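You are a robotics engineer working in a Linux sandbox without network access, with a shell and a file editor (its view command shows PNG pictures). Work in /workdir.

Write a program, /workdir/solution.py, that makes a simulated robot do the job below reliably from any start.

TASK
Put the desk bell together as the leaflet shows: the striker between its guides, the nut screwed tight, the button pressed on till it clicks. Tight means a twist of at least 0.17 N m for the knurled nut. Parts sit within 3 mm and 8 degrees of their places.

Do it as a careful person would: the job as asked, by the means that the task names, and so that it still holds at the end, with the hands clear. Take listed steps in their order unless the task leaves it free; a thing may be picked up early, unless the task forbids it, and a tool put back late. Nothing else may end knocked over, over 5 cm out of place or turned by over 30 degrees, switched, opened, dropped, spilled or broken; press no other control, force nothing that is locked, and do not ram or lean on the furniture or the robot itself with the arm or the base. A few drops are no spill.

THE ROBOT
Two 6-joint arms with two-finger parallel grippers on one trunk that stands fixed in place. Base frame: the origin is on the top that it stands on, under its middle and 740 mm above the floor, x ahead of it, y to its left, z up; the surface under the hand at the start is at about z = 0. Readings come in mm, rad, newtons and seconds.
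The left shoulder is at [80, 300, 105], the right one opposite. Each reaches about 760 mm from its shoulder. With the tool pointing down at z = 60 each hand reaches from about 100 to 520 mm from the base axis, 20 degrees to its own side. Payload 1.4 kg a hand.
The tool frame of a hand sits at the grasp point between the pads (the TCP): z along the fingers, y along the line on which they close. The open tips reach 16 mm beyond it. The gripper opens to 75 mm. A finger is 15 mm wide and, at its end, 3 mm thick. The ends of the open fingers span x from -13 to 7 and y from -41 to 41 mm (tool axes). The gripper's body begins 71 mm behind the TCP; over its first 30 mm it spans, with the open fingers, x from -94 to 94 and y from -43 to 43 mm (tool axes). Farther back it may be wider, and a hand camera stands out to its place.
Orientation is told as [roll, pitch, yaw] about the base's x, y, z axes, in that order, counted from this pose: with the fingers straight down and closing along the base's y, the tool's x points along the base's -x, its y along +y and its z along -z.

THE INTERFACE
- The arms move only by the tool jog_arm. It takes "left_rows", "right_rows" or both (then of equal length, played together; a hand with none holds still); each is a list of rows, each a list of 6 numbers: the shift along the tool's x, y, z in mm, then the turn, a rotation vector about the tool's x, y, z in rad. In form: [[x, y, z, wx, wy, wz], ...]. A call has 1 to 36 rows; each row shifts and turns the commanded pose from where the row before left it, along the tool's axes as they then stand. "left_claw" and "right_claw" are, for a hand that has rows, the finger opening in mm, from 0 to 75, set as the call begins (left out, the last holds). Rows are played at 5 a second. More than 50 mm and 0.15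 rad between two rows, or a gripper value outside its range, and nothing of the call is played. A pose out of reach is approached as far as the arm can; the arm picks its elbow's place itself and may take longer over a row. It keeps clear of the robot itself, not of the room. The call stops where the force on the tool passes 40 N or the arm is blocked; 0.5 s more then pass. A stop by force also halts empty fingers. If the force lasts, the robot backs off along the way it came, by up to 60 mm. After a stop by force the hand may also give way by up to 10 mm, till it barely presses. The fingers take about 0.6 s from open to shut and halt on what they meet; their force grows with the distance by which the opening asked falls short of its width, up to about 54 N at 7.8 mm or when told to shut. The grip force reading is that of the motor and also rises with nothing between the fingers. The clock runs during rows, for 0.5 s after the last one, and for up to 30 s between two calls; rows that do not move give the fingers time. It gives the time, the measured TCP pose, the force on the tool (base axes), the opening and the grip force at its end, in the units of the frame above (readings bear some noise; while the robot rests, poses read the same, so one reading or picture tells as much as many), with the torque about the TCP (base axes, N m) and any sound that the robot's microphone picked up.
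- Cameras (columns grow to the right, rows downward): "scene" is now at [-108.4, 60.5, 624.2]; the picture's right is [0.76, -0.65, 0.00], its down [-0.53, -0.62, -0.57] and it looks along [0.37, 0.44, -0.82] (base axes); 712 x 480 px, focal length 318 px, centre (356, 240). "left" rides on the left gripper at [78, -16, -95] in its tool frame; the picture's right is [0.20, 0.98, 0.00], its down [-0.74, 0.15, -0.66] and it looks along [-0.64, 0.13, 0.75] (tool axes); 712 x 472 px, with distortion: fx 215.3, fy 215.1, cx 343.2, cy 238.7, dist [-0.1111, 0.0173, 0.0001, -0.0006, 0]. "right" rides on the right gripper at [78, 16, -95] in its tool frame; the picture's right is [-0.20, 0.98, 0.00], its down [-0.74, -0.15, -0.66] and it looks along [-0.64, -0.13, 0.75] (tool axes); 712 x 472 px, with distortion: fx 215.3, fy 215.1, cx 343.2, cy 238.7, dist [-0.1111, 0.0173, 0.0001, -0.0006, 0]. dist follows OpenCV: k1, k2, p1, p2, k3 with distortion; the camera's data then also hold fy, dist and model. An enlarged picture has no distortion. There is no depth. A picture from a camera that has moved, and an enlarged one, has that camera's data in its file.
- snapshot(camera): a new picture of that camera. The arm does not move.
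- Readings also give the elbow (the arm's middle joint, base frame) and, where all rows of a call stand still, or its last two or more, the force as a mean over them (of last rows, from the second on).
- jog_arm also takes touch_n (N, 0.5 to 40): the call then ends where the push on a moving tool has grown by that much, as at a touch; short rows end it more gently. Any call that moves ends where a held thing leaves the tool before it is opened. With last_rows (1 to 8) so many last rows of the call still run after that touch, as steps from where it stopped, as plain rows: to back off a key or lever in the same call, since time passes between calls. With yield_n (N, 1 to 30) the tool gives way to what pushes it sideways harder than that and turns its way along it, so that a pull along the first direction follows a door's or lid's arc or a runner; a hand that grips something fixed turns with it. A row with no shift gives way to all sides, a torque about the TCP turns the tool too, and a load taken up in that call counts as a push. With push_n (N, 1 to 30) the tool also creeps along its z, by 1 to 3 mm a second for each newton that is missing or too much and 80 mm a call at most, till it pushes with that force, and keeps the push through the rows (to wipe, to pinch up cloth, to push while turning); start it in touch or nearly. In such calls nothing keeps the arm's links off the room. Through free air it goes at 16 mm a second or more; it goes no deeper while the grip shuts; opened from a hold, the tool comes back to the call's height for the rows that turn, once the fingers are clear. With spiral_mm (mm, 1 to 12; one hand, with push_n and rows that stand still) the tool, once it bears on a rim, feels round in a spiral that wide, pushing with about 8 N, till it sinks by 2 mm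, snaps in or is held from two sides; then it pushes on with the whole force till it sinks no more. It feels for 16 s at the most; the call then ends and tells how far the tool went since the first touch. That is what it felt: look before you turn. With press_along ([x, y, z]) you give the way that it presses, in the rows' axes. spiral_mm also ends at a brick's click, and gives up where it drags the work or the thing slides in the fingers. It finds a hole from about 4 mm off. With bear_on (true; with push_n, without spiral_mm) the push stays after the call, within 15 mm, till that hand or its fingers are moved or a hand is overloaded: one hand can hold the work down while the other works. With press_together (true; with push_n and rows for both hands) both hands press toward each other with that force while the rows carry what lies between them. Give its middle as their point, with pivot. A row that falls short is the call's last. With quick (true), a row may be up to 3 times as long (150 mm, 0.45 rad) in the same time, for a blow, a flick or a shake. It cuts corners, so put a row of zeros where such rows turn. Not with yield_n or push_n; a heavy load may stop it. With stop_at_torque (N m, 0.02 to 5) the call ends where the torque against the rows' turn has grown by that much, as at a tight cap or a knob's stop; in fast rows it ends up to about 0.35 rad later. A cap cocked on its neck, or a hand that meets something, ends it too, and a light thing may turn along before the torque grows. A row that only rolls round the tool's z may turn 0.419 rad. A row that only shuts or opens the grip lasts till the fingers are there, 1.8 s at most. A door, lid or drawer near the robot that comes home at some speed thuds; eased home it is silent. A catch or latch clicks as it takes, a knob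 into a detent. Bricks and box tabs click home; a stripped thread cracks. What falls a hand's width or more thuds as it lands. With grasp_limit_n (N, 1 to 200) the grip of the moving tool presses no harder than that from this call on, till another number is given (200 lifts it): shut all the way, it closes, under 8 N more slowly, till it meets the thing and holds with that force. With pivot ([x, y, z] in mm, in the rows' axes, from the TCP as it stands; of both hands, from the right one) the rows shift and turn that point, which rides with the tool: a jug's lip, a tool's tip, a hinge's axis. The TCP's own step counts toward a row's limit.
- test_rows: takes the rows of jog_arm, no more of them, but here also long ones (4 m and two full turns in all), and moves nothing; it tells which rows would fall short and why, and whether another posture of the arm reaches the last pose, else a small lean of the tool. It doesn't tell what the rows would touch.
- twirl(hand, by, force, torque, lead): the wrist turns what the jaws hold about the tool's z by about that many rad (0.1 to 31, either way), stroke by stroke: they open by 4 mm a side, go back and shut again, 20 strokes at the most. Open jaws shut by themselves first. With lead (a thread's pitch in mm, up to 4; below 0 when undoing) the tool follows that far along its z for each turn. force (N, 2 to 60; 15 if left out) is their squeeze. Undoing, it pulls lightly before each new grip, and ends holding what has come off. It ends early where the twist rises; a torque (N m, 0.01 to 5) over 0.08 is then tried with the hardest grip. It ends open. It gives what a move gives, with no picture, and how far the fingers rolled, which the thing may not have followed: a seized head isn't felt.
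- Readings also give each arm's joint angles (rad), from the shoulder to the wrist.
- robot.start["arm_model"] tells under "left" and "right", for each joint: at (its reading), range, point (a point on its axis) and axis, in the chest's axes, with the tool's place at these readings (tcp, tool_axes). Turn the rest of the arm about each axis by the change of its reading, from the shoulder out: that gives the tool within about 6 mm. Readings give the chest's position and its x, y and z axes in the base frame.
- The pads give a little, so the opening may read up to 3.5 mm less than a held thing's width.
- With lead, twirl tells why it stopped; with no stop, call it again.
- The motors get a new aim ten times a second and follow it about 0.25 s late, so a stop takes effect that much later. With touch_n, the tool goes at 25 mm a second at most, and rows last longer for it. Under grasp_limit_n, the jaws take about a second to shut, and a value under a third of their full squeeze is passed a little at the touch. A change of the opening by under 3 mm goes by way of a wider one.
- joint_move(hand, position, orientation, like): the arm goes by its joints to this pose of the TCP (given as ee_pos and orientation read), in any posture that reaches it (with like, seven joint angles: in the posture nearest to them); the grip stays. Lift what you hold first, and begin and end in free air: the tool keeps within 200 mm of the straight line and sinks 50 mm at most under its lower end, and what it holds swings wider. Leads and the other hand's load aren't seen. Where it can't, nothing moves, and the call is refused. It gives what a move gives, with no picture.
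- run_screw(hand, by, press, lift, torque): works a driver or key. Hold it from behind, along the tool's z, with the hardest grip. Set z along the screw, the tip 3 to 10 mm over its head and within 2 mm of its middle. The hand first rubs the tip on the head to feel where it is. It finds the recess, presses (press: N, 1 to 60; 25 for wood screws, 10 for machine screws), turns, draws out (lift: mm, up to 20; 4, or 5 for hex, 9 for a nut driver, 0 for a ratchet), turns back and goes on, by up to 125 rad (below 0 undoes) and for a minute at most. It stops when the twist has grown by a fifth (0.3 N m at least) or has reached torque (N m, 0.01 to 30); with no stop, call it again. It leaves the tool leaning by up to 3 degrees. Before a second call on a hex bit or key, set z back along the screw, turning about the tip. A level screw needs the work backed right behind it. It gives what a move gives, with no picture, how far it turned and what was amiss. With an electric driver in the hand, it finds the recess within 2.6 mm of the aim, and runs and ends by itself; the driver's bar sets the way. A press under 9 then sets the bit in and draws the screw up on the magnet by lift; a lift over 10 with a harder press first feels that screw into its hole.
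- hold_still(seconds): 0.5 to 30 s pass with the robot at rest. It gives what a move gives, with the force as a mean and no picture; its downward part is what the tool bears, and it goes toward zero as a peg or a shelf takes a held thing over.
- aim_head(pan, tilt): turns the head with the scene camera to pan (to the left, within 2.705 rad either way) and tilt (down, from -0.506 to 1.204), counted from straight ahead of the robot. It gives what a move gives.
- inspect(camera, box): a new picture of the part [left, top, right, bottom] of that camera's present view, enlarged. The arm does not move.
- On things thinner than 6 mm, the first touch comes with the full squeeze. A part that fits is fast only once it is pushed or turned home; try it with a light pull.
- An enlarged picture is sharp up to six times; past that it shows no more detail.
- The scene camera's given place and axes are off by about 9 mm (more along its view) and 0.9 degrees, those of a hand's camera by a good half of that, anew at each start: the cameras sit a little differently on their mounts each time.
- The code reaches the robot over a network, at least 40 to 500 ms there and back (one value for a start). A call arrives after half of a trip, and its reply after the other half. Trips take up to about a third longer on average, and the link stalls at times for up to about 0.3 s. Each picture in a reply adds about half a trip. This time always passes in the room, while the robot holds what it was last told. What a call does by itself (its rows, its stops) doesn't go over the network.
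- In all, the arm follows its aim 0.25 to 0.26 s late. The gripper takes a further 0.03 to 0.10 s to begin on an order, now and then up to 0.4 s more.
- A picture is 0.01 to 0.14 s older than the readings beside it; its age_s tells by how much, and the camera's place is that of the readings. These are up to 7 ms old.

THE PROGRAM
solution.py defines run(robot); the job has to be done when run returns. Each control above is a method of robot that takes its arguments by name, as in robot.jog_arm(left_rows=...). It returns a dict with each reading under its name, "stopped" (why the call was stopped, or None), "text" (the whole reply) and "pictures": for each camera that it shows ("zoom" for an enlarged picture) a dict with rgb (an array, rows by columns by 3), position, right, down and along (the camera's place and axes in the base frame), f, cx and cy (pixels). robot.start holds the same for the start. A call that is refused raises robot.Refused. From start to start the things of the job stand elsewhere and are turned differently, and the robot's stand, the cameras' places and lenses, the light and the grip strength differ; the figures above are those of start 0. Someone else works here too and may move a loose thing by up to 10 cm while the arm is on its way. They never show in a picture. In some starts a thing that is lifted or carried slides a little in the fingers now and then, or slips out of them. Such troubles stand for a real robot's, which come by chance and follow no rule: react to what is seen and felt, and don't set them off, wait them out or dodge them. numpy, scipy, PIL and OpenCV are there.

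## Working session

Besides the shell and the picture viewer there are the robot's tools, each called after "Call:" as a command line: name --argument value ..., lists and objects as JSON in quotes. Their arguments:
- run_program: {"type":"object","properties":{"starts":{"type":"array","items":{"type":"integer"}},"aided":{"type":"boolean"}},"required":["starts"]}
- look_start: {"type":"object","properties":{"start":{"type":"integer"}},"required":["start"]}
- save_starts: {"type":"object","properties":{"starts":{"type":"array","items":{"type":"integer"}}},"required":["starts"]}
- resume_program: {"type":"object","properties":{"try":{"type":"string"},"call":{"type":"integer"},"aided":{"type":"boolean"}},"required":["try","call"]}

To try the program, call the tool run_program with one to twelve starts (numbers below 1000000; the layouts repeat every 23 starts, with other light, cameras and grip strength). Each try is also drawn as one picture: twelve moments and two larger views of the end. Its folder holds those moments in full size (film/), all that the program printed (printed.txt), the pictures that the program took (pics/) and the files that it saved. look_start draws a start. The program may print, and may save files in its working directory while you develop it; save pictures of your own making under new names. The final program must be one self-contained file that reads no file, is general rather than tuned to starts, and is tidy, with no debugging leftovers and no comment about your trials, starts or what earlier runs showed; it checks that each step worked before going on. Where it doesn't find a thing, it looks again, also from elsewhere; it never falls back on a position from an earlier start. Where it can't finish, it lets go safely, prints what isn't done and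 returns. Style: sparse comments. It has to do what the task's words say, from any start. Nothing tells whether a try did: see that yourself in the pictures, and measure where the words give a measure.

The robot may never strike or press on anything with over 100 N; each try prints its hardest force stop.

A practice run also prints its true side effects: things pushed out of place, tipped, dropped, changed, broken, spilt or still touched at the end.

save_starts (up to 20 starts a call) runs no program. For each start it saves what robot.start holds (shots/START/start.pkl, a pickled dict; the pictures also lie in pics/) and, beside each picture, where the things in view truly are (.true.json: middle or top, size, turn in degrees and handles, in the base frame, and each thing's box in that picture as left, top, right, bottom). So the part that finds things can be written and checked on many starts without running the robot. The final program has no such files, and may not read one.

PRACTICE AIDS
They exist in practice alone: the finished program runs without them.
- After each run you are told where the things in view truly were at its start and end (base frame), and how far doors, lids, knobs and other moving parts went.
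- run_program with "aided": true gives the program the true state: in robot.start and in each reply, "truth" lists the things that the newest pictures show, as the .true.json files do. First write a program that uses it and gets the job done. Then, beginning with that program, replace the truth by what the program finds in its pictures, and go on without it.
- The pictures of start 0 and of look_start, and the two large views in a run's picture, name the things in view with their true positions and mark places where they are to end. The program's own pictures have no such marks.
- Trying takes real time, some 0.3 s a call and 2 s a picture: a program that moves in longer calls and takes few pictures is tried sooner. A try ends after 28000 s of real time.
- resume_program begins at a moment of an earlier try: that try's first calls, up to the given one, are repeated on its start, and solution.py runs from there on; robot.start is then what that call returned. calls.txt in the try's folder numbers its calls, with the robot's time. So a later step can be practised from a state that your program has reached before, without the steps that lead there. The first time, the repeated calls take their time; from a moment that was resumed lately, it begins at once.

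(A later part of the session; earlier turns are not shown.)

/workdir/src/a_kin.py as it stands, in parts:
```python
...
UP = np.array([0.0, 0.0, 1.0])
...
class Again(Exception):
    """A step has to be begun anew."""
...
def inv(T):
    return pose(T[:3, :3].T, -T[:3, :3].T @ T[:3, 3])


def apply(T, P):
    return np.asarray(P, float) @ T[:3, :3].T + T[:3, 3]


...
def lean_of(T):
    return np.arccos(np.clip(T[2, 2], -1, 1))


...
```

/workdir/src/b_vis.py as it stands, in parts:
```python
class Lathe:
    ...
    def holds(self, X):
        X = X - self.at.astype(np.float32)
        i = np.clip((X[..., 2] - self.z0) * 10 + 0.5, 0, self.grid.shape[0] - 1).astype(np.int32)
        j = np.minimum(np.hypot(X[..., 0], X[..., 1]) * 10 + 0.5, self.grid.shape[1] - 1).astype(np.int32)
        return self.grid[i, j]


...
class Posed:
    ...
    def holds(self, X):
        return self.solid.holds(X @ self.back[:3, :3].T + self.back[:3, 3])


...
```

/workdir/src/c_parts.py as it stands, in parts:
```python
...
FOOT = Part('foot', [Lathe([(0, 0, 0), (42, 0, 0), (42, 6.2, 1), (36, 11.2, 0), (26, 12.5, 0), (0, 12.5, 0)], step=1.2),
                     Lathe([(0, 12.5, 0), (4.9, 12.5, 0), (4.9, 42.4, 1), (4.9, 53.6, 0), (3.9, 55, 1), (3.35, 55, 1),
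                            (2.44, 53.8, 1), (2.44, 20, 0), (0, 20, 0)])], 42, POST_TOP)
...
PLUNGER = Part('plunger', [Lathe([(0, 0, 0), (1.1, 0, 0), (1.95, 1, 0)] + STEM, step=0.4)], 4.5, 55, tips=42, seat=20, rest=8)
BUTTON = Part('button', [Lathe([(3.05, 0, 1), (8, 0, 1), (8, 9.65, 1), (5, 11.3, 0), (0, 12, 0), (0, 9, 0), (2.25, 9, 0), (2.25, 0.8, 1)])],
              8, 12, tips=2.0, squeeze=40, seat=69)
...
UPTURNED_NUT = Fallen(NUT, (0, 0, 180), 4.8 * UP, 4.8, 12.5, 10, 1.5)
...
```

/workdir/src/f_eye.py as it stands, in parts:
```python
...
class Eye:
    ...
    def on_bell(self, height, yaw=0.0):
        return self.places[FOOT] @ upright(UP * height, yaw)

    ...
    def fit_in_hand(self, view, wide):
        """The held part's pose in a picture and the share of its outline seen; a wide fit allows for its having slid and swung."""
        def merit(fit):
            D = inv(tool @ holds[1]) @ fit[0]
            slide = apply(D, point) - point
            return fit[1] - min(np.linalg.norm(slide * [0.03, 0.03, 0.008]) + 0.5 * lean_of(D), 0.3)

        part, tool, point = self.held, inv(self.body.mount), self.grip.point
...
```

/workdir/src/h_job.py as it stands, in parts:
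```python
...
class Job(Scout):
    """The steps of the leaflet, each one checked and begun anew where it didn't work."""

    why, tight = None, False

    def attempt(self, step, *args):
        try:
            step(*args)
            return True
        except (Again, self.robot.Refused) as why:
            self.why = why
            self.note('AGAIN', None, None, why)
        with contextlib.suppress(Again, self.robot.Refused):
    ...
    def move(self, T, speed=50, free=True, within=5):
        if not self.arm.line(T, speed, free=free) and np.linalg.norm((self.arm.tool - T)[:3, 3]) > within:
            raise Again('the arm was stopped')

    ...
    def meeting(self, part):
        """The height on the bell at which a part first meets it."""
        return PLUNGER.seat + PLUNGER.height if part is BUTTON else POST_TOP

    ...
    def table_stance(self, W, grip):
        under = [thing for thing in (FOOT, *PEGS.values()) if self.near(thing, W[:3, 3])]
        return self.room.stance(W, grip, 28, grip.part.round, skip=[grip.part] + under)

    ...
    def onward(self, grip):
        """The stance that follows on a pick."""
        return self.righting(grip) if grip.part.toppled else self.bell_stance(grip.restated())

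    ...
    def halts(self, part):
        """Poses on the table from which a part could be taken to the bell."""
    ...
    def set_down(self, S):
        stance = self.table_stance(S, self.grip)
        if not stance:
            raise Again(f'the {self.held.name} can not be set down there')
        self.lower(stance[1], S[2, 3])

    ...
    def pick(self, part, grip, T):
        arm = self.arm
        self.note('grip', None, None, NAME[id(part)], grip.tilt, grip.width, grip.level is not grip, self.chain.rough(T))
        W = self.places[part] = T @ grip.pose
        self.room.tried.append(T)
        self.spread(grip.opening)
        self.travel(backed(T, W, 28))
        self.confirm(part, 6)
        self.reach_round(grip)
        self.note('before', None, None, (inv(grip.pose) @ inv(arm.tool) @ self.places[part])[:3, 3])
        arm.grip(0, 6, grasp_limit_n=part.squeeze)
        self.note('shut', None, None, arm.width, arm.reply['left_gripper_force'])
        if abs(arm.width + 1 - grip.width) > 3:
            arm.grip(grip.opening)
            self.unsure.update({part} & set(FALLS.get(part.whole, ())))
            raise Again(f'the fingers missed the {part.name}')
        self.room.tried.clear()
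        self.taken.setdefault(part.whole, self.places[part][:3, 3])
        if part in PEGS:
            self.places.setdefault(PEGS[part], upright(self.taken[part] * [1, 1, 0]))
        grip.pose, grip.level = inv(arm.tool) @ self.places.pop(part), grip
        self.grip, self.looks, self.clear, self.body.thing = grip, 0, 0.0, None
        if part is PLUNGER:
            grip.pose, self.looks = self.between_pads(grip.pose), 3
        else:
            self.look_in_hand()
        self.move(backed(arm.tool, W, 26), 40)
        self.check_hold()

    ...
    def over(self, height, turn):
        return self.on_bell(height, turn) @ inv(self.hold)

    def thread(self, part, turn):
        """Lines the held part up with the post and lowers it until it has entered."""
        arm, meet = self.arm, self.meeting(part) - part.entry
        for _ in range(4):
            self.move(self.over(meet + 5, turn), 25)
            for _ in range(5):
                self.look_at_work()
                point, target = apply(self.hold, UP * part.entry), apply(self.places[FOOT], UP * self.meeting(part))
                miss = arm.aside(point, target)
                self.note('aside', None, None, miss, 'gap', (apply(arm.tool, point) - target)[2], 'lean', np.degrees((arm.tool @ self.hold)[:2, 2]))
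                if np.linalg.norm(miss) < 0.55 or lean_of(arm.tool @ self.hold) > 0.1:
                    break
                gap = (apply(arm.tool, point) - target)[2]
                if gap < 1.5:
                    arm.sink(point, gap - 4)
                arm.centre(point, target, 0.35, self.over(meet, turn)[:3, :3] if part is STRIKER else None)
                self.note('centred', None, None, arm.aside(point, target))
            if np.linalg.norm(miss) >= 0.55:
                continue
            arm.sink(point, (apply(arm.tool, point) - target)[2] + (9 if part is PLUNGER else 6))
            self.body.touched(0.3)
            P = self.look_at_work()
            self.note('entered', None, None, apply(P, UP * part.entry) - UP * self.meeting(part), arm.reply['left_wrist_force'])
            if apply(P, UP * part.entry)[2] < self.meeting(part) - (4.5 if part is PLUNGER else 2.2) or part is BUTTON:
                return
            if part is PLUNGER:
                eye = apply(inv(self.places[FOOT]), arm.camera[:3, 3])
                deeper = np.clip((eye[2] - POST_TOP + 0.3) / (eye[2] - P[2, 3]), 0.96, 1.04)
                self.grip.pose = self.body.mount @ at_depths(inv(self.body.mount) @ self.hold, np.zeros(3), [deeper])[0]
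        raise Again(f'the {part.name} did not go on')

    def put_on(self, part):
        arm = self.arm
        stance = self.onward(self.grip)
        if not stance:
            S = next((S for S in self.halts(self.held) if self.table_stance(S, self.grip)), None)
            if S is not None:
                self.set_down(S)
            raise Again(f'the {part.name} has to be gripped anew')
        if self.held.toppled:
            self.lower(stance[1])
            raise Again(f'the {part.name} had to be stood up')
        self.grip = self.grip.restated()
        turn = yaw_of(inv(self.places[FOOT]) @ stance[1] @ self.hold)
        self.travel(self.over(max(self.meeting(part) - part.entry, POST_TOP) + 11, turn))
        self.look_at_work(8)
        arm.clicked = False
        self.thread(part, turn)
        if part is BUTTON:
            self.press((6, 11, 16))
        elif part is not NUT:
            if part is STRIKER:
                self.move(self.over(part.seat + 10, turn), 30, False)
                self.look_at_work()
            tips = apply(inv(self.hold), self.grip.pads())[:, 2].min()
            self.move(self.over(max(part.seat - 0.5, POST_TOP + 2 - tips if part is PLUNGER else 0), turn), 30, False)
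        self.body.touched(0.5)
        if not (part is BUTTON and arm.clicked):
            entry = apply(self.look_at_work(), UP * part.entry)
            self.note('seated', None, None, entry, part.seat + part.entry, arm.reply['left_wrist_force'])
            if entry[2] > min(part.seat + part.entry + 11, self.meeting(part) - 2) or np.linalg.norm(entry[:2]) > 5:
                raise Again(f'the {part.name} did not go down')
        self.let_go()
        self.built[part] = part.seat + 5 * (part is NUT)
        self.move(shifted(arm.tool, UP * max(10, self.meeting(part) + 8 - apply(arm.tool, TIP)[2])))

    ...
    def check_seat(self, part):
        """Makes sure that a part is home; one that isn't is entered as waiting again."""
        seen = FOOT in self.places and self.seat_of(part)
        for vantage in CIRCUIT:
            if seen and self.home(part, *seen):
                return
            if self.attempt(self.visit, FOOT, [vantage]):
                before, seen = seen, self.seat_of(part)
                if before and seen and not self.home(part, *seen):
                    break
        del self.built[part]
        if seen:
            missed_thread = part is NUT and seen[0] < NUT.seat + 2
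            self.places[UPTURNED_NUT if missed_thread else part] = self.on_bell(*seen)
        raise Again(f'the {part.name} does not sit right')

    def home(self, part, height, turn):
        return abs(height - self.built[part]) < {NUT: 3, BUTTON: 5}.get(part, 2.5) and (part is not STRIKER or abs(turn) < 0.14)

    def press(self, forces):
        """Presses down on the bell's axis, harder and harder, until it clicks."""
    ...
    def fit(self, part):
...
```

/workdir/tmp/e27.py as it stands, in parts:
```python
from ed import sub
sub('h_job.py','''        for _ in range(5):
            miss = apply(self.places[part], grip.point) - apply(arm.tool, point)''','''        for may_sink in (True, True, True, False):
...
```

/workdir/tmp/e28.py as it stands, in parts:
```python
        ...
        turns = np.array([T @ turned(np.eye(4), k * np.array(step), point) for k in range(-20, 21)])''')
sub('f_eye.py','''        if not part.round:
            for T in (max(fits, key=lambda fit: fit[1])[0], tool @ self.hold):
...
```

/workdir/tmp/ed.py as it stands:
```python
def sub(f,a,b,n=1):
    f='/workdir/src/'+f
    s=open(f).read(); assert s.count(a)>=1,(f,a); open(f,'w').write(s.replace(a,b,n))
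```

```bash
cd /workdir && for r in 066 070; do for d in runs/${r}_start*; do echo $d; awk '/beforebutton/{f=1} f' $d/log.txt | grep -E "entered|press|seated|AGAIN|on bell" | cut -c1-170; done; done | head -220
```

```text
runs/066_start412
 715.6 AGAIN the arm was stopped on its way
 796.5 entered [ 0.99  0.35 -6.47] [-1.6, 1.0, 0.4]
 798.7 press 6 [1.2, 0.5, 3.5] [ 0.29 -0.11 71.68] False
 799.9 press 11 [-0.6, 0.8, 8.8] [-0.23 -1.25 70.18] True
 805.9 [186] on bell button 0.925 [-0.41 -0.48 68.37] [ 0.37 -1.01 67.11] [ 0.4  -0.75 -0.  ]
runs/066_start413
 871.5 entered [-1.25 -0.22 -4.59] [-2.0, -1.5, 1.3]
 873.3 press 6 [-0.2, -1.3, 1.8] [ 0.46 -1.17 69.76] True
 878.6 [181] on bell button 0.892 [-0.01 -0.03 69.5 ] [-0.7   0.15 67.77] [-0.2   0.06 -0.  ]
runs/066_start414
runs/066_start415
 662.3 entered [ 0.41 -0.93 -5.61] [-0.2, -2.5, -0.1]
 664.1 press 6 [1.2, -0.7, 1.7] [ 3.21  2.65 72.31] True
 669.1 [175] on bell button 0.893 [-0.44  0.05 68.18] [-0.4  -0.04 67.81] [-0.26 -0.38  0.  ]
runs/066_start416
 751.5 entered [ 0.32  0.14 -4.71] [-2.3, 0.2, 1.4]
 753.2 press 6 [-0.4, 1.0, 3.0] [ 0.72 -0.6  72.16] False
 754.1 press 11 [-1.0, 0.9, 7.8] [ 0.22 -0.85 70.76] True
 759.2 [178] on bell button 0.952 [-0.06 -0.03 70.7 ] [-0.47  0.77 67.52] [-0.51 -0.57 -0.  ]
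runs/066_start417
 652.3 entered [ 0.13 -0.66 -5.13] [-3.4, -0.5, 0.0]
 654.2 press 6 [1.2, 0.8, 1.9] [ 0.92 -1.79 70.68] False
 655.2 press 11 [0.3, -0.2, 5.6] [ 1.52 -1.15 69.  ] True
 660.4 [160] on bell button 0.791 [-0.01 -0.38 68.43] [ 1.78 -0.45 65.65] [-0.16  0.3   0.  ]
runs/066_start418
 723.8 entered [ 0.08  0.59 -4.92] [-2.1, -0.4, 0.7]
 725.7 press 6 [1.2, -0.6, 2.8] [ 1.13 -0.11 71.56] False
 726.7 press 11 [1.0, -0.2, 8.8] [ 0.54 -0.29 69.94] True
 732.2 [165] on bell button 0.837 [-0.02 -0.09 69.27] [ 0.67 -0.23 67.6 ] [ 0.23 -0.27  0.  ]
runs/066_start419
 666.6 entered [-1.12 -0.12 -4.54] [-1.2, 1.1, 1.2]
 668.5 press 6 [1.1, 0.9, 3.1] [-1.32  1.92 72.73] False
 669.5 press 11 [1.0, 2.0, 5.8] [-0.89  1.78 71.21] True
 675.1 [163] on bell button 0.936 [-0.08 -0.02 70.42] [-0.03 -0.52 67.86] [ 0.53  0.79 -0.  ]
runs/066_start420
 654.6 entered [ 0.94 -0.81 -3.4 ] [-3.0, 0.6, 3.7]
 656.7 press 6 [0.8, -0.5, 2.7] [ 1.   -1.4  73.29] False
 657.8 press 11 [0.7, -0.1, 3.3] [ 0.75  0.2  69.41] True
 663.5 [159] on bell button 0.840 [-0.14 -0.21 68.22] [-1.04  0.49 66.61] [ 0.27 -0.48 -0.  ]
runs/066_start421
1347.1 entered [ 0.33 -0.87 -4.79] [-1.3, 0.1, 0.3]
1349.0 press 6 [0.3, -1.0, 1.7] [-0.17 -1.12 72.28] False
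1350.0 press 11 [0.7, 0.3, 7.7] [-1.59  0.44 69.7 ] True
1355.7 [371] on bell button 0.867 [-0.13  0.24 68.56] [-1.04 -0.33 67.02] [-0.44 -0.12  0.  ]
runs/066_start422
 727.5 entered [ 0.14  0.67 -5.13] [-1.2, -0.1, 0.8]
 730.3 press 6 [-0.7, -1.8, 3.0] [-4.03  2.98 75.41] False
 731.4 press 11 [-0.2, -1.8, 8.7] [-3.04  2.7  73.96] False
 732.6 press 16 [-0.2, -1.3, 14.1] [-2.4   3.36 72.52] True
 738.6 [160] on bell button 0.886 [ 0.87  0.59 70.03] [ 0.92  0.26 67.96] [ 0.09  1.24 -0.  ]
runs/066_start424
 652.7 AGAIN the button is out of reach
 693.7 AGAIN the arm was stopped
 696.0 AGAIN the button is out of reach
 718.1 AGAIN the button is out of reach
 735.3 AGAIN the button is out of reach
 752.7 AGAIN the button is out of reach
 770.7 AGAIN the button is out of reach
 789.0 AGAIN the button is out of reach
 805.8 AGAIN the button is out of reach
 823.5 AGAIN the button is out of reach
 840.8 AGAIN the button is out of reach
 858.4 AGAIN the button is out of reach
 876.0 AGAIN the button is out of reach
 892.9 AGAIN the button is out of reach
runs/070_start425
 732.4 entered [ 0.69 -0.29 -6.43] [-2.9, -0.5, 1.3]
 734.3 press 6 [-1.8, 0.6, 2.9] [ 1.06  0.35 70.4 ] False
 735.4 press 11 [1.6, 0.7, 10.5] [ 0.12  0.31 69.78] True
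 741.0 [165] on bell button 0.905 [ 0.21 -0.   67.77] [ 0.22 -0.21 67.48] [-0.06 -0.08  0.  ]
runs/070_start426
 731.7 entered [-0.89  0.63 -4.6 ] [-1.1, 1.4, -0.1]
 733.8 press 6 [0.8, 0.8, 2.9] [ 1.99  0.33 73.77] False
 734.9 press 11 [1.4, -1.2, 3.6] [ 2.09  0.75 70.11] False
 736.0 press 16 [0.2, 1.0, 13.2] [ 1.82  0.22 68.95] True
 741.7 [170] on bell button 0.862 [-0.01  0.19 68.71] [-0.83  0.15 67.37] [ 0.05 -0.2  -0.  ]
runs/070_start427
 648.4 entered [-0.91 -0.04 -7.3 ] [-1.8, -2.1, 0.2]
 650.2 press 6 [-0.3, -0.1, 2.6] [ 0.15 -1.69 70.2 ] False
 651.2 press 11 [0.1, 1.8, 9.2] [ 0.39 -1.22 68.96] True
 656.4 [165] on bell button 0.820 [ 0.36  0.03 67.33] [ 0.26  0.39 66.97] [ 0.71  0.53 -0.  ]
runs/070_start428
 837.0 entered [-1.11 -1.37 -5.23] [0.5, 0.3, 1.5]
 838.9 press 6 [0.0, -0.8, 3.3] [-3.39  1.47 72.81] False
 839.9 press 11 [0.6, -0.1, 7.0] [-1.11  2.02 71.57] False
 841.0 press 16 [0.1, 1.4, 14.0] [-1.11  2.3  70.61] False
 846.5 [175] on bell button 0.869 [ 0.16  0.49 66.79] [-0.14  0.53 68.08] [-0.43  0.02  0.  ]
runs/070_start429
1425.5 entered [-1.27 -0.06 -5.77] [-1.9, 1.7, 0.7]
1427.5 press 6 [0.2, 1.2, 2.7] [-1.08 -0.79 70.98] False
1428.7 press 11 [0.5, 1.4, 7.4] [ 1.2  -1.36 69.29] True
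1434.9 [374] on bell button 0.879 [ 0.35  0.3  69.6 ] [ 0.93 -0.46 67.42] [ 0.12  0.55 -0.  ]
runs/070_start430
 676.9 AGAIN the arm was stopped on its way
 704.3 entered [ 0.47  0.3  -4.97] [-2.5, 0.7, 0.4]
 706.0 press 6 [0.4, 1.0, 2.2] [ 0.93 -1.06 71.92] False
 707.0 press 11 [-0.3, 1.2, 7.9] [ 0.92 -1.24 69.35] True
 712.1 [175] on bell button 0.956 [ 0.14  0.21 67.24] [ 0.25  0.13 67.78] [-0.01  0.12  0.  ]
runs/070_start431
 703.4 entered [-0.87  0.35 -3.  ] [-2.5, -0.3, 3.2]
 705.1 press 6 [-0.2, -0.3, 4.5] [-1.11  1.73 76.14] False
 706.2 press 11 [-0.2, 1.3, 7.1] [-0.6   1.34 70.38] True
 711.2 [183] on bell button 0.796 [-0.08 -0.03 68.29] [ 0.22 -0.88 66.92] [ 0.34  0.05 -0.  ]
runs/070_start432
 728.1 entered [-0.59  0.65 -2.86] [-3.0, 1.9, 3.0]
 729.9 press 6 [-0.3, 0.2, 4.2] [-0.97  1.28 75.01] False
 730.9 press 11 [0.9, -0.6, 9.6] [-0.85  1.08 75.24] False
 731.9 press 16 [0.9, -0.7, 14.2] [-0.33  0.83 75.29] False
 733.9 seated [-0.92  1.31 72.33] 69.000 [0.0, -0.2, 2.9]
 738.0 [171] on bell button 0.201 [-0.03 -0.03 66.73] [-0.14  0.1  66.99] [ 0.05  0.05 -0.  ]
 745.5 [174] on bell button 0.239 [ 0.92 -0.83 64.78] [ 0.57 -1.24 65.89] [-0.01 -0.17  0.  ]
 750.6 [177] on bell button 0.227 [-0.88 -0.19 68.28] [-1.09  0.65 66.6 ] [ 0.12  0.19 -0.  ]
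 755.3 [180] on bell button 0.217 [-0.54 -0.88 66.88] [-0.31 -1.03 67.38] [-0.09 -0.05 -0.  ]
 759.6 [183] on bell button 0.215 [-1.67 -0.99 72.48] [-2.89  1.09 70.2 ] [ 0.05 -0.07 -0.  ]
 765.7 [186] on bell button 0.242 [-0.19  0.13 70.23] [ 0.7   1.37 66.28] [ 0.14 -0.31 -0.  ]
 771.2 [189] on bell button 0.175 [ 0.39  1.93 68.9 ] [ 2.56  1.5  66.7 ] [0.03 0.02 0.  ]
 775.7 [192] on bell button 0.224 [-0.84 -0.89 66.17] [-0.36 -1.37 64.9 ] [-0.09  0.13 -0.  ]
 775.7 AGAIN the button does not sit right
 831.7 entered [ 0.61  0.88 -0.09] [-4.1, 1.0, 5.7]
 833.5 press 6 [0.1, -0.6, 6.6] [-0.98  2.63 75.37] False
 834.5 press 11 [-0.3, -0.2, 9.0] [-1.17  2.94 75.28] False
 835.5 press 16 [-1.0, 0.4, 17.6] [-1.22  3.23 75.2 ] False
 837.5 seated [ 0.47  1.83 75.16] 69.000 [0.3, 0.2, 2.2]
 837.5 AGAIN the button did not go down
 861.5 entered [ 0.41  2.05 -0.09] [-2.6, 1.2, 5.2]
 863.4 press 6 [1.6, 1.8, 6.5] [-1.74  4.54 75.53] False
 864.4 press 11 [1.0, 0.2, 8.7] [-2.34  4.25 74.83] False
 865.4 press 16 [0.4, 0.3, 15.1] [-2.36  4.15 75.  ] False
 867.4 seated [ 0.36  2.73 74.97] 69.000 [0.6, 0.7, 2.3]
 867.4 AGAIN the button did not go down
 877.1 entered [ 0.42  0.9  -0.42] [-2.7, 1.4, 5.1]
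 878.9 press 6 [0.7, 1.2, 6.4] [-1.94  3.63 75.27] False
 879.9 press 11 [1.3, 0.7, 9.1] [-2.53  3.4  75.  ] False
 880.9 press 16 [-0.3, -0.4, 13.5] [-2.99  3.95 74.77] False
 882.9 seated [ 0.15  1.66 74.97] 69.000 [0.3, 0.6, 3.4]
 882.9 AGAIN the button did not go down
 912.5 entered [ 0.44  0.55 -0.58] [-3.9, 0.5, 5.9]
 914.3 press 6 [0.3, -0.6, 6.7] [-1.67  3.11 75.24] False
 915.3 press 11 [0.8, 1.1, 9.0] [-1.6   3.04 75.14] False
 916.3 press 16 [1.1, -1.1, 14.8] [-2.4   3.65 75.05] False
 918.3 seated [ 0.36  1.37 74.79] 69.000 [-0.4, -0.8, 2.3]
 918.3 AGAIN the button did not go down
 928.3 entered [ 0.03  0.89 -0.39] [-3.6, 0.2, 5.2]
 930.2 press 6 [-0.6, 0.3, 5.2] [-1.62  2.64 75.33] False
 931.2 press 11 [0.1, -0.7, 7.6] [-2.36  3.61 75.56] False
 932.2 press 16 [0.2, 0.3, 14.5] [-2.    2.5  75.07] False
 934.2 seated [-0.19  1.47 74.93] 69.000 [0.0, 0.3, 2.1]
 934.2 AGAIN the button did not go down
 955.2 entered [ 0.04  0.65 -0.3 ] [-2.7, 0.7, 4.4]
 957.0 press 6 [0.9, 0.3, 5.8] [-2.16  3.12 74.94] False
 958.0 press 11 [0.7, 0.4, 8.6] [-1.97  3.23 75.14] False
 959.0 press 16 [-0.5, -0.8, 13.0] [-2.84  3.38 74.87] False
 961.0 seated [ 0.13  1.32 74.9 ] 69.000 [0.8, -0.6, 4.5]
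 961.0 AGAIN the button did not go down
 977.3 entered [ 0.22  1.38 -0.06] [-2.9, 1.7, 5.9]
 979.2 press 6 [0.3, -0.8, 6.2] [-1.99  4.41 75.29] False
 980.2 press 11 [-1.2, 0.5, 8.9] [-1.1   3.57 75.25] False
 981.2 press 16 [-0.9, -0.1, 14.9] [-1.73  3.4  74.6 ] False
 983.1 seated [ 0.08  2.17 75.05] 69.000 [-0.6, -0.9, 3.1]
 983.1 AGAIN the button did not go down
 996.7 entered [ 0.78  1.17 -0.03] [-2.6, 1.6, 6.3]
 998.5 press 6 [0.5, 0.0, 6.2] [-1.34  4.18 75.22] False
 999.5 press 11 [-1.4, 1.0, 9.0] [-1.38  3.54 75.2 ] False
1000.5 press 16 [-0.8, 1.0, 15.9] [-1.95  3.42 74.52] False
1002.5 seated [ 1.1   1.9  74.76] 69.000 [-1.4, -0.2, 2.0]
1002.5 AGAIN the button did not go down
1024.2 entered [ 0.55  0.39 -0.44] [-2.7, 1.0, 5.7]
1026.0 press 6 [0.2, -0.6, 6.6] [-0.98  2.79 75.42] False
1027.0 press 11 [-0.5, -1.0, 10.4] [-1.85  3.49 75.22] False
1028.0 press 16 [-0.1, -0.3, 13.9] [-2.05  2.63 74.67] False
1030.0 seated [ 0.34  1.26 74.81] 69.000 [0.4, -1.2, 3.3]
1030.0 AGAIN the button did not go down
1070.9 entered [-0.2   1.2  -0.44] [-3.2, 2.1, 5.2]
1072.7 press 6 [-0.5, 0.1, 5.0] [-2.57  3.94 75.3 ] False
1073.7 press 11 [0.7, 0.0, 8.3] [-2.37  3.46 74.99] False
1074.7 press 16 [0.7, -1.3, 16.7] [-3.13  3.44 74.61] False
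1076.7 seated [-0.17  1.8  74.82] 69.000 [0.4, -0.1, 3.2]
1076.7 AGAIN the button did not go down
1091.7 entered [-0.01  0.87 -0.44] [-2.8, 1.4, 4.5]
1093.6 press 6 [0.2, 0.4, 6.4] [-2.2   3.41 75.19] False
1094.6 press 11 [-0.4, 0.9, 8.6] [-2.48  3.74 74.95] False
1095.6 press 16 [-1.4, 0.3, 14.0] [-2.55  3.58 74.63] False
1097.6 seated [-0.15  1.91 74.82] 69.000 [0.2, -0.3, 2.6]
1097.6 AGAIN the button did not go down
1107.4 entered [-0.14  0.91 -0.21] [-3.4, 1.2, 3.8]
1109.3 press 6 [-0.3, 0.8, 3.9] [-1.68  2.41 75.34] False
1110.3 press 11 [1.1, 0.0, 9.0] [-1.78  2.34 74.99] False
1111.3 press 16 [0.0, 1.4, 15.2] [-2.38  2.01 74.22] False
1113.3 seated [-0.12  1.39 74.86] 69.000 [0.4, 0.0, 2.5]
1113.3 AGAIN the button did not go down
1123.3 entered [ 0.5   0.43 -0.41] [-3.0, 2.0, 5.1]
1125.1 press 6 [1.3, -0.1, 5.6] [-1.04  2.41 75.43] False
1126.1 press 11 [0.4, 0.8, 8.6] [-1.84  2.92 75.18] False
1127.1 press 16 [0.2, 0.8, 14.6] [-2.13  2.27 74.89] False
1129.1 seated [ 0.28  1.4  74.85] 69.000 [0.1, 0.5, 2.4]
1129.1 AGAIN the button did not go down
runs/070_start433
 673.7 entered [-0.4   1.   -5.32] [-1.9, 0.4, 0.7]
 675.4 press 6 [0.2, -0.2, 2.7] [-2.36  1.05 76.57] False
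 676.3 press 11 [-0.9, 0.5, 9.0] [-3.66  1.16 74.81] False
 677.3 press 16 [0.3, -0.3, 13.3] [-4.67  0.77 71.06] False
 679.4 seated [-12.63   0.74  48.57] 69.000 [0.1, 0.1, -0.2]
 679.4 AGAIN the button did not go down
 693.0 entered [ 0.07  0.39 -5.85] [-2.6, 1.0, 0.1]
 696.1 press 6 [0.1, -0.3, 3.1] [-3.09  0.19 71.62] False
 697.1 press 11 [0.0, -1.0, 7.8] [-6.27 -0.99 66.89] False
 698.1 press 16 [0.0, -1.6, 10.9] [-14.38  -1.05  53.32] False
 700.0 seated [-16.42  -1.24  45.15] 69.000 [0.5, -0.6, 0.9]
 700.0 AGAIN the button did not go down
 738.1 entered [-0.4   0.81 -5.54] [-2.9, 0.8, 0.8]
 739.8 press 6 [0.0, 0.2, 2.8] [-5.35  0.37 70.05] False
 740.8 press 11 [0.8, -2.1, 8.3] [-8.9  -0.84 63.28] False
 741.8 press 16 [-0.7, 0.2, 10.2] [-13.66  -0.59  54.32] False
 743.8 seated [-18.27  -2.13  46.68] 69.000 [0.1, -0.3, 0.6]
 743.8 AGAIN the button did not go down
 760.8 entered [ 0.18  1.64 -2.03] [-2.7, 1.0, 2.1]
 764.0 press 6 [-0.7, 1.3, 4.4] [ 2.98  2.64 77.36] False
 765.0 press 11 [0.6, 2.2, 7.7] [ 1.63  2.87 75.84] False
 765.9 press 16 [-0.8, 3.6, 13.6] [ 3.08  5.41 73.26] False
```

```bash
cd /workdir && cat > tmp/e29.py <<'EOF'
from ed import sub
sub('f_eye.py', '''        def merit(fit):
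            D = inv(tool @ holds[1]) @ fit[0]
            slide = apply(D, point) - point
            return fit[1] - min(np.linalg.norm(slide * [0.03, 0.03, 0.008]) + 0.5 * lean_of(D), 0.3)
''', '''        def merit(fit):
            moves = [inv(tool @ H) @ fit[0] for H in holds]
            return fit[1] - min(0.3, *(np.linalg.norm((apply(D, point) - point) * [0.03, 0.03, 0.008]) + 0.5 * lean_of(D) for D in moves))
''')
sub('h_job.py', '''        for _ in range(4):
            self.move(self.over(meet + 5, turn), 25)
''', '''        for last in (False, False, False, True):
            self.move(self.over(meet + 5, turn), 25)
''')
sub('h_job.py', '''(9 if part is PLUNGER else 6))''', '''{PLUNGER: 9, BUTTON: 7}.get(part, 6))''')
sub('h_job.py', '''            if apply(P, UP * part.entry)[2] < self.meeting(part) - (4.5 if part is PLUNGER else 2.2) or part is BUTTON:
''', '''            if self.meeting(part) - apply(P, UP * part.entry)[2] > {PLUNGER: 4.5, BUTTON: 2.8}.get(part, 2.2) or last and part is BUTTON:
''')
sub('h_job.py', '''        stance = self.onward(self.grip)
        if not stance:
            S = next((S for S in self.halts(self.held) if self.table_stance(S, self.grip)), None)
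            if S is not None:
                self.set_down(S)
            raise Again(f'the {part.name} has to be gripped anew')
''', '''        stance, self.tries = self.onward(self.grip), self.tries + 1
        if (self.tries > 3 or not stance) and self.put_aside() or not stance:
            raise Again(f'the {part.name} has to be gripped anew')
''')
sub('h_job.py', '''    def put_on(self, part):
''', '''    def put_aside(self):
        """Sets the held part down, if there is a place for that, to be looked at afresh."""
        part = self.held
        S = next((S for S in self.halts(part) if self.table_stance(S, self.grip)), None)
        if S is not None:
            self.set_down(S)
            self.strays.add(part.whole)
            self.unsure.update({part} & set(self.places))
            return True

    def put_on(self, part):
''')
sub('h_job.py', "self.press((6, 11, 16))", "self.press((6, 11, 16, 20))")
sub('h_job.py', '''            if entry[2] > min(part.seat + part.entry + 11, self.meeting(part) - 2) or np.linalg.norm(entry[:2]) > 5:
''', '''            highest = min(part.seat + part.entry + 11, self.meeting(part) - (4 if part is BUTTON else 2))
            if entry[2] > highest or np.linalg.norm(entry[:2]) > 5:
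''')
sub('h_job.py', '''            self.places[UPTURNED_NUT if missed_thread else part] = self.on_bell(*seen)
''', '''            self.places[UPTURNED_NUT if missed_thread else part] = self.on_bell(*seen)
        else:
            self.strays.add(part)
            self.traces[part] = self.places[FOOT][:3, 3] if FOOT in self.places else self.traces[FOOT]
''')
sub('h_job.py', "    why, tight = None, False\n", "    why, tight, tries = None, False, 0\n")
sub('h_job.py', "self.grip, self.looks, self.clear, self.body.thing = grip, 0, 0.0, None", "self.grip, self.looks, self.clear, self.tries, self.body.thing = grip, 0, 0.0, 0, None")
EOF
./py tmp/e29.py && (OMP_NUM_THREADS=1 ./py tmp/x6.py 061,066,070 > tmp/x6.out 2>&1 &) ; grep -nE "AGAIN|lost|found|identify|grip |nut .*moved" runs/070_start429/log.txt | sed -n 1,140p | cut -c1-200
```

```text
3:  16.1 found scene button 0.939 [ 61.25 107.95  -0.  ] -0.000
4:  16.1 found scene washer 0.844 [426.21 345.08  14.  ] 0.000
5:  16.1 found scene nut 0.756 [213.59 262.32   0.  ] -0.000
6:  16.1 found scene plunger 0.725 [473.17 429.96   8.  ] 0.016
7:  16.1 found scene foot 0.683 [327.93 265.54   0.  ] 0.006
8:  16.1 found scene gong 0.644 [158.29 150.09   0.  ] 0.000
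9:  16.1 found scene striker 0.641 [200.39 340.65   0.  ] -75.773
10:  16.1 found scene spacer 0.607 [306.46 363.53  -0.  ] -0.000
22:  78.7 grip striker 0 17.900 False [ 0.04 -0.41  2.59  0.96  1.57 -1.3 ]
58: 137.0 grip spacer 0 16.880 False [-0.23  0.17  2.03  0.94  1.57 -0.04]
96: 210.6 grip washer 0 22 False [-0.12  0.61  1.42  1.11  1.57  0.07]
128: 267.6 grip gong 0 58 False [ 1.02 -0.07  2.34  0.87  1.57  0.04]
161: 345.7 [98] nut 0.781 True [212.04 256.69   0.  ] -0.000 moved [0.6  2.76 0.  ] sur 0.001 scale 1.000
162: 345.7 grip nut 0 25.000 False [ 0.23 -0.18  2.43  0.89  1.57  0.17]
163: 349.3 [99] nut 0.862 True [211.49 256.81  -0.01] 176.250 moved [-0.55  0.13 -0.01] sur 1.045 scale 0.999
164: 352.1 [100] nut 0.865 True [211.54 256.93  -0.  ] 176.250 moved [0.05 0.11 0.01] sur 0.595 scale 1.001
165: 355.0 [101] nut 0.854 True [211.44 256.64  -0.  ] 176.250 moved [-0.11 -0.29 -0.  ] sur 3.854 scale 1.001
173: 366.2 AGAIN the arm was stopped on its way
174: 366.2 lost nut 0.000 [224.75 259.66  76.79]
186: 372.3 found left nut 0.802 [212.29 302.97   0.  ] -0.001
190: 396.8 identify [('nut', 0.83), ('nut', 0.81), ('nut', 0.8)]
191: 396.8 [118] nut 0.792 True [213.55 303.36   0.  ] -0.000 moved [1.34 0.3  0.  ] sur 0.003 scale 1.000
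192: 399.3 grip nut 0 25.000 False [-0.09 -0.2   2.45  0.9   1.57  0.24]
193: 405.8 [119] nut 0.824 True [213.49 302.44  -0.06] -161.250 moved [-0.06 -0.91 -0.06] sur 4.543 scale 1.000
194: 408.8 [120] nut 0.839 True [213.15 302.63  -0.07] -161.250 moved [-0.33  0.19 -0.01] sur 3.523 scale 0.998
195: 411.7 [121] nut 0.840 True [213.34 302.5   -0.06] -161.250 moved [ 0.19 -0.13  0.  ] sur 2.234 scale 1.001
197: 413.5 [122] nut 0.841 True [213.24 302.48  -0.07] -161.250 moved [-0.11 -0.02 -0.  ] sur 3.820 scale 1.002
223: 452.5 AGAIN the nut does not sit right
224: 457.0 grip nutover 0.720 25.000 False [ 0.14 -0.48  2.57  0.34  1.57 -0.01]
225: 460.5 [140] nut 0.839 True [326.3  260.93  42.97] 171.680 moved [-2.59 -1.01 -1.01] sur 0.000 scale 1.000
226: 463.3 [141] nut 0.847 True [326.29 260.66  42.86] 171.680 moved [-0.01 -0.27 -0.11] sur 1.473 scale 1.002
227: 466.1 [142] nut 0.874 True [326.36 260.71  42.76] 171.680 moved [ 0.07  0.05 -0.1 ] sur 0.165 scale 1.000
234: 490.3 AGAIN the nut had to be stood up
246: 502.8 found left nut0 0.850 [497.48 411.55   0.  ] -75.716
247: 528.5 identify []
248: 528.5 AGAIN the nut is not to be made out
260: 534.2 found left nut0 0.798 [475.81 405.49   0.  ] 104.535
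262: 559.1 identify []
263: 559.1 AGAIN the nut is not to be made out
277: 564.7 found left nut0 0.855 [470.57 406.72  -0.  ] -74.790
280: 589.4 identify []
281: 589.4 AGAIN the nut is not to be made out
290: 595.0 found left nut0 0.781 [439.1  397.49   0.  ] -72.592
291: 620.0 identify []
292: 620.0 AGAIN the nut is not to be made out
302: 625.7 found left nut0 0.738 [441.6  397.67   0.  ] -72.841
303: 650.5 identify []
304: 650.5 AGAIN the nut is not to be made out
312: 656.0 found left nut0 0.585 [510.44 418.43   0.  ] 104.472
315: 681.1 identify [('nut0', 0.53)]
316: 681.1 [210] nut 0.555 True [502.   443.65   9.91] -118.332 moved [-3.    2.25  9.91] sur 0.000 scale 1.000
317: 684.0 grip nut0 0.720 25.000 False [-0.17  0.46  1.71  0.47  2.11  0.76]
318: 692.1 [211] nut 0.140 False [502.   443.65   9.91] -118.332 moved [0. 0. 0.] sur 0.000 scale 0.960
319: 692.1 [212] nut 0.215 False [502.   443.65   9.91] -118.332 moved [0. 0. 0.] sur 0.000 scale 0.923
320: 692.1 AGAIN the nut is not where it was
335: 702.7 found left nut0 0.599 [463.37 452.     0.  ] 151.364
340: 725.9 identify [('nut0', 0.49)]
341: 725.9 [231] nut 0.626 True [474.02 459.27   4.9 ] -118.299 moved [-1.96  1.67  4.9 ] sur 0.000 scale 1.000
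342: 728.6 grip nut0 0.720 25.000 False [-0.23  0.38  1.85  0.38  2.09  0.71]
343: 737.1 [232] nut 0.186 False [474.02 459.27   4.9 ] -118.299 moved [0. 0. 0.] sur 0.000 scale 0.957
344: 737.1 [233] nut 0.263 False [474.02 459.27   4.9 ] -118.299 moved [0. 0. 0.] sur 0.000 scale 0.957
345: 737.1 AGAIN the nut is not where it was
360: 759.8 found left nut0 0.803 [321.71 365.22   0.  ] 89.320
375: 787.4 identify [('nut0', 0.81), ('nut0', 0.82), ('nut0', 0.83)]
376: 787.4 [262] nut 0.819 True [318.59 365.98  -0.  ] -90.878 moved [-0.07  0.03 -0.  ] sur 0.119 scale 0.993
377: 790.3 grip nut0 0.380 25.000 False [-0.16  0.02  2.2   0.86  1.94  1.38]
378: 799.7 [263] nut 0.790 True [319.5  365.14  -0.15] -90.591 moved [ 0.9  -0.84 -0.15] sur 6.625 scale 0.996
379: 802.6 [264] nut 0.804 True [319.3  364.93  -0.19] -90.586 moved [-0.2  -0.21 -0.04] sur 6.223 scale 0.995
380: 805.5 [265] nut 0.787 True [319.32 365.01  -0.18] -90.556 moved [0.02 0.08 0.01] sur 0.500 scale 0.995
387: 828.9 AGAIN the nut had to be stood up
396: 839.8 found left nut 0.805 [320.74 368.79   0.  ] -0.000
400: 864.4 identify [('nut', 0.82), ('nut', 0.8), ('nut', 0.78)]
401: 864.4 [280] nut 0.777 True [320.76 369.13   0.  ] 0.000 moved [ 1.11 -0.66  0.  ] sur 0.008 scale 1.001
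402: 867.0 grip nut 0 25.000 False [-0.25  0.24  1.99  0.91  1.57 -0.05]
403: 872.2 [281] nut 0.813 True [320.23 368.89  -0.03] -168.750 moved [-0.53 -0.24 -0.03] sur 1.159 scale 0.999
404: 875.0 [282] nut 0.852 True [320.08 369.19  -0.02] -168.750 moved [-0.15  0.3   0.01] sur 6.237 scale 0.999
405: 877.8 [283] nut 0.840 True [319.9  369.32  -0.01] -168.750 moved [-0.17  0.13  0.  ] sur 1.520 scale 1.001
433: 946.2 regrip [-0.7  -0.45  0.28] [0.23 0.43 0.45]
438: 983.7 regrip [-1.54 -1.43 -0.78] [-0.32 -0.03 -1.43]
443:1033.1 regrip [-0.92 -2.05 -0.15] [-0.69  0.38 -1.31]
448:1072.3 regrip [-0.27 -3.47  0.05] [-0.38  0.42 -1.25]
453:1104.1 regrip [0.42 0.25 0.03] [0.42 0.25 0.03]
458:1154.2 regrip [-1.5  -2.1  -1.38] [-0.61  0.41 -0.85]
463:1197.0 regrip [-0.52 -3.39  0.84] [-0.04 -0.26  0.27]
470:1220.9 AGAIN the plunger is not where it was
471:1245.1 found left plunger 0.586 [480.61 431.49   8.  ] 0.006
473:1255.0 grip plunger 0.120 9.000 False [-0.31  0.76  0.99  1.27  1.58  0.08]
504:1322.3 grip button -0.150 16 False [1.31 0.01 2.29 0.93 1.45 0.91]
```

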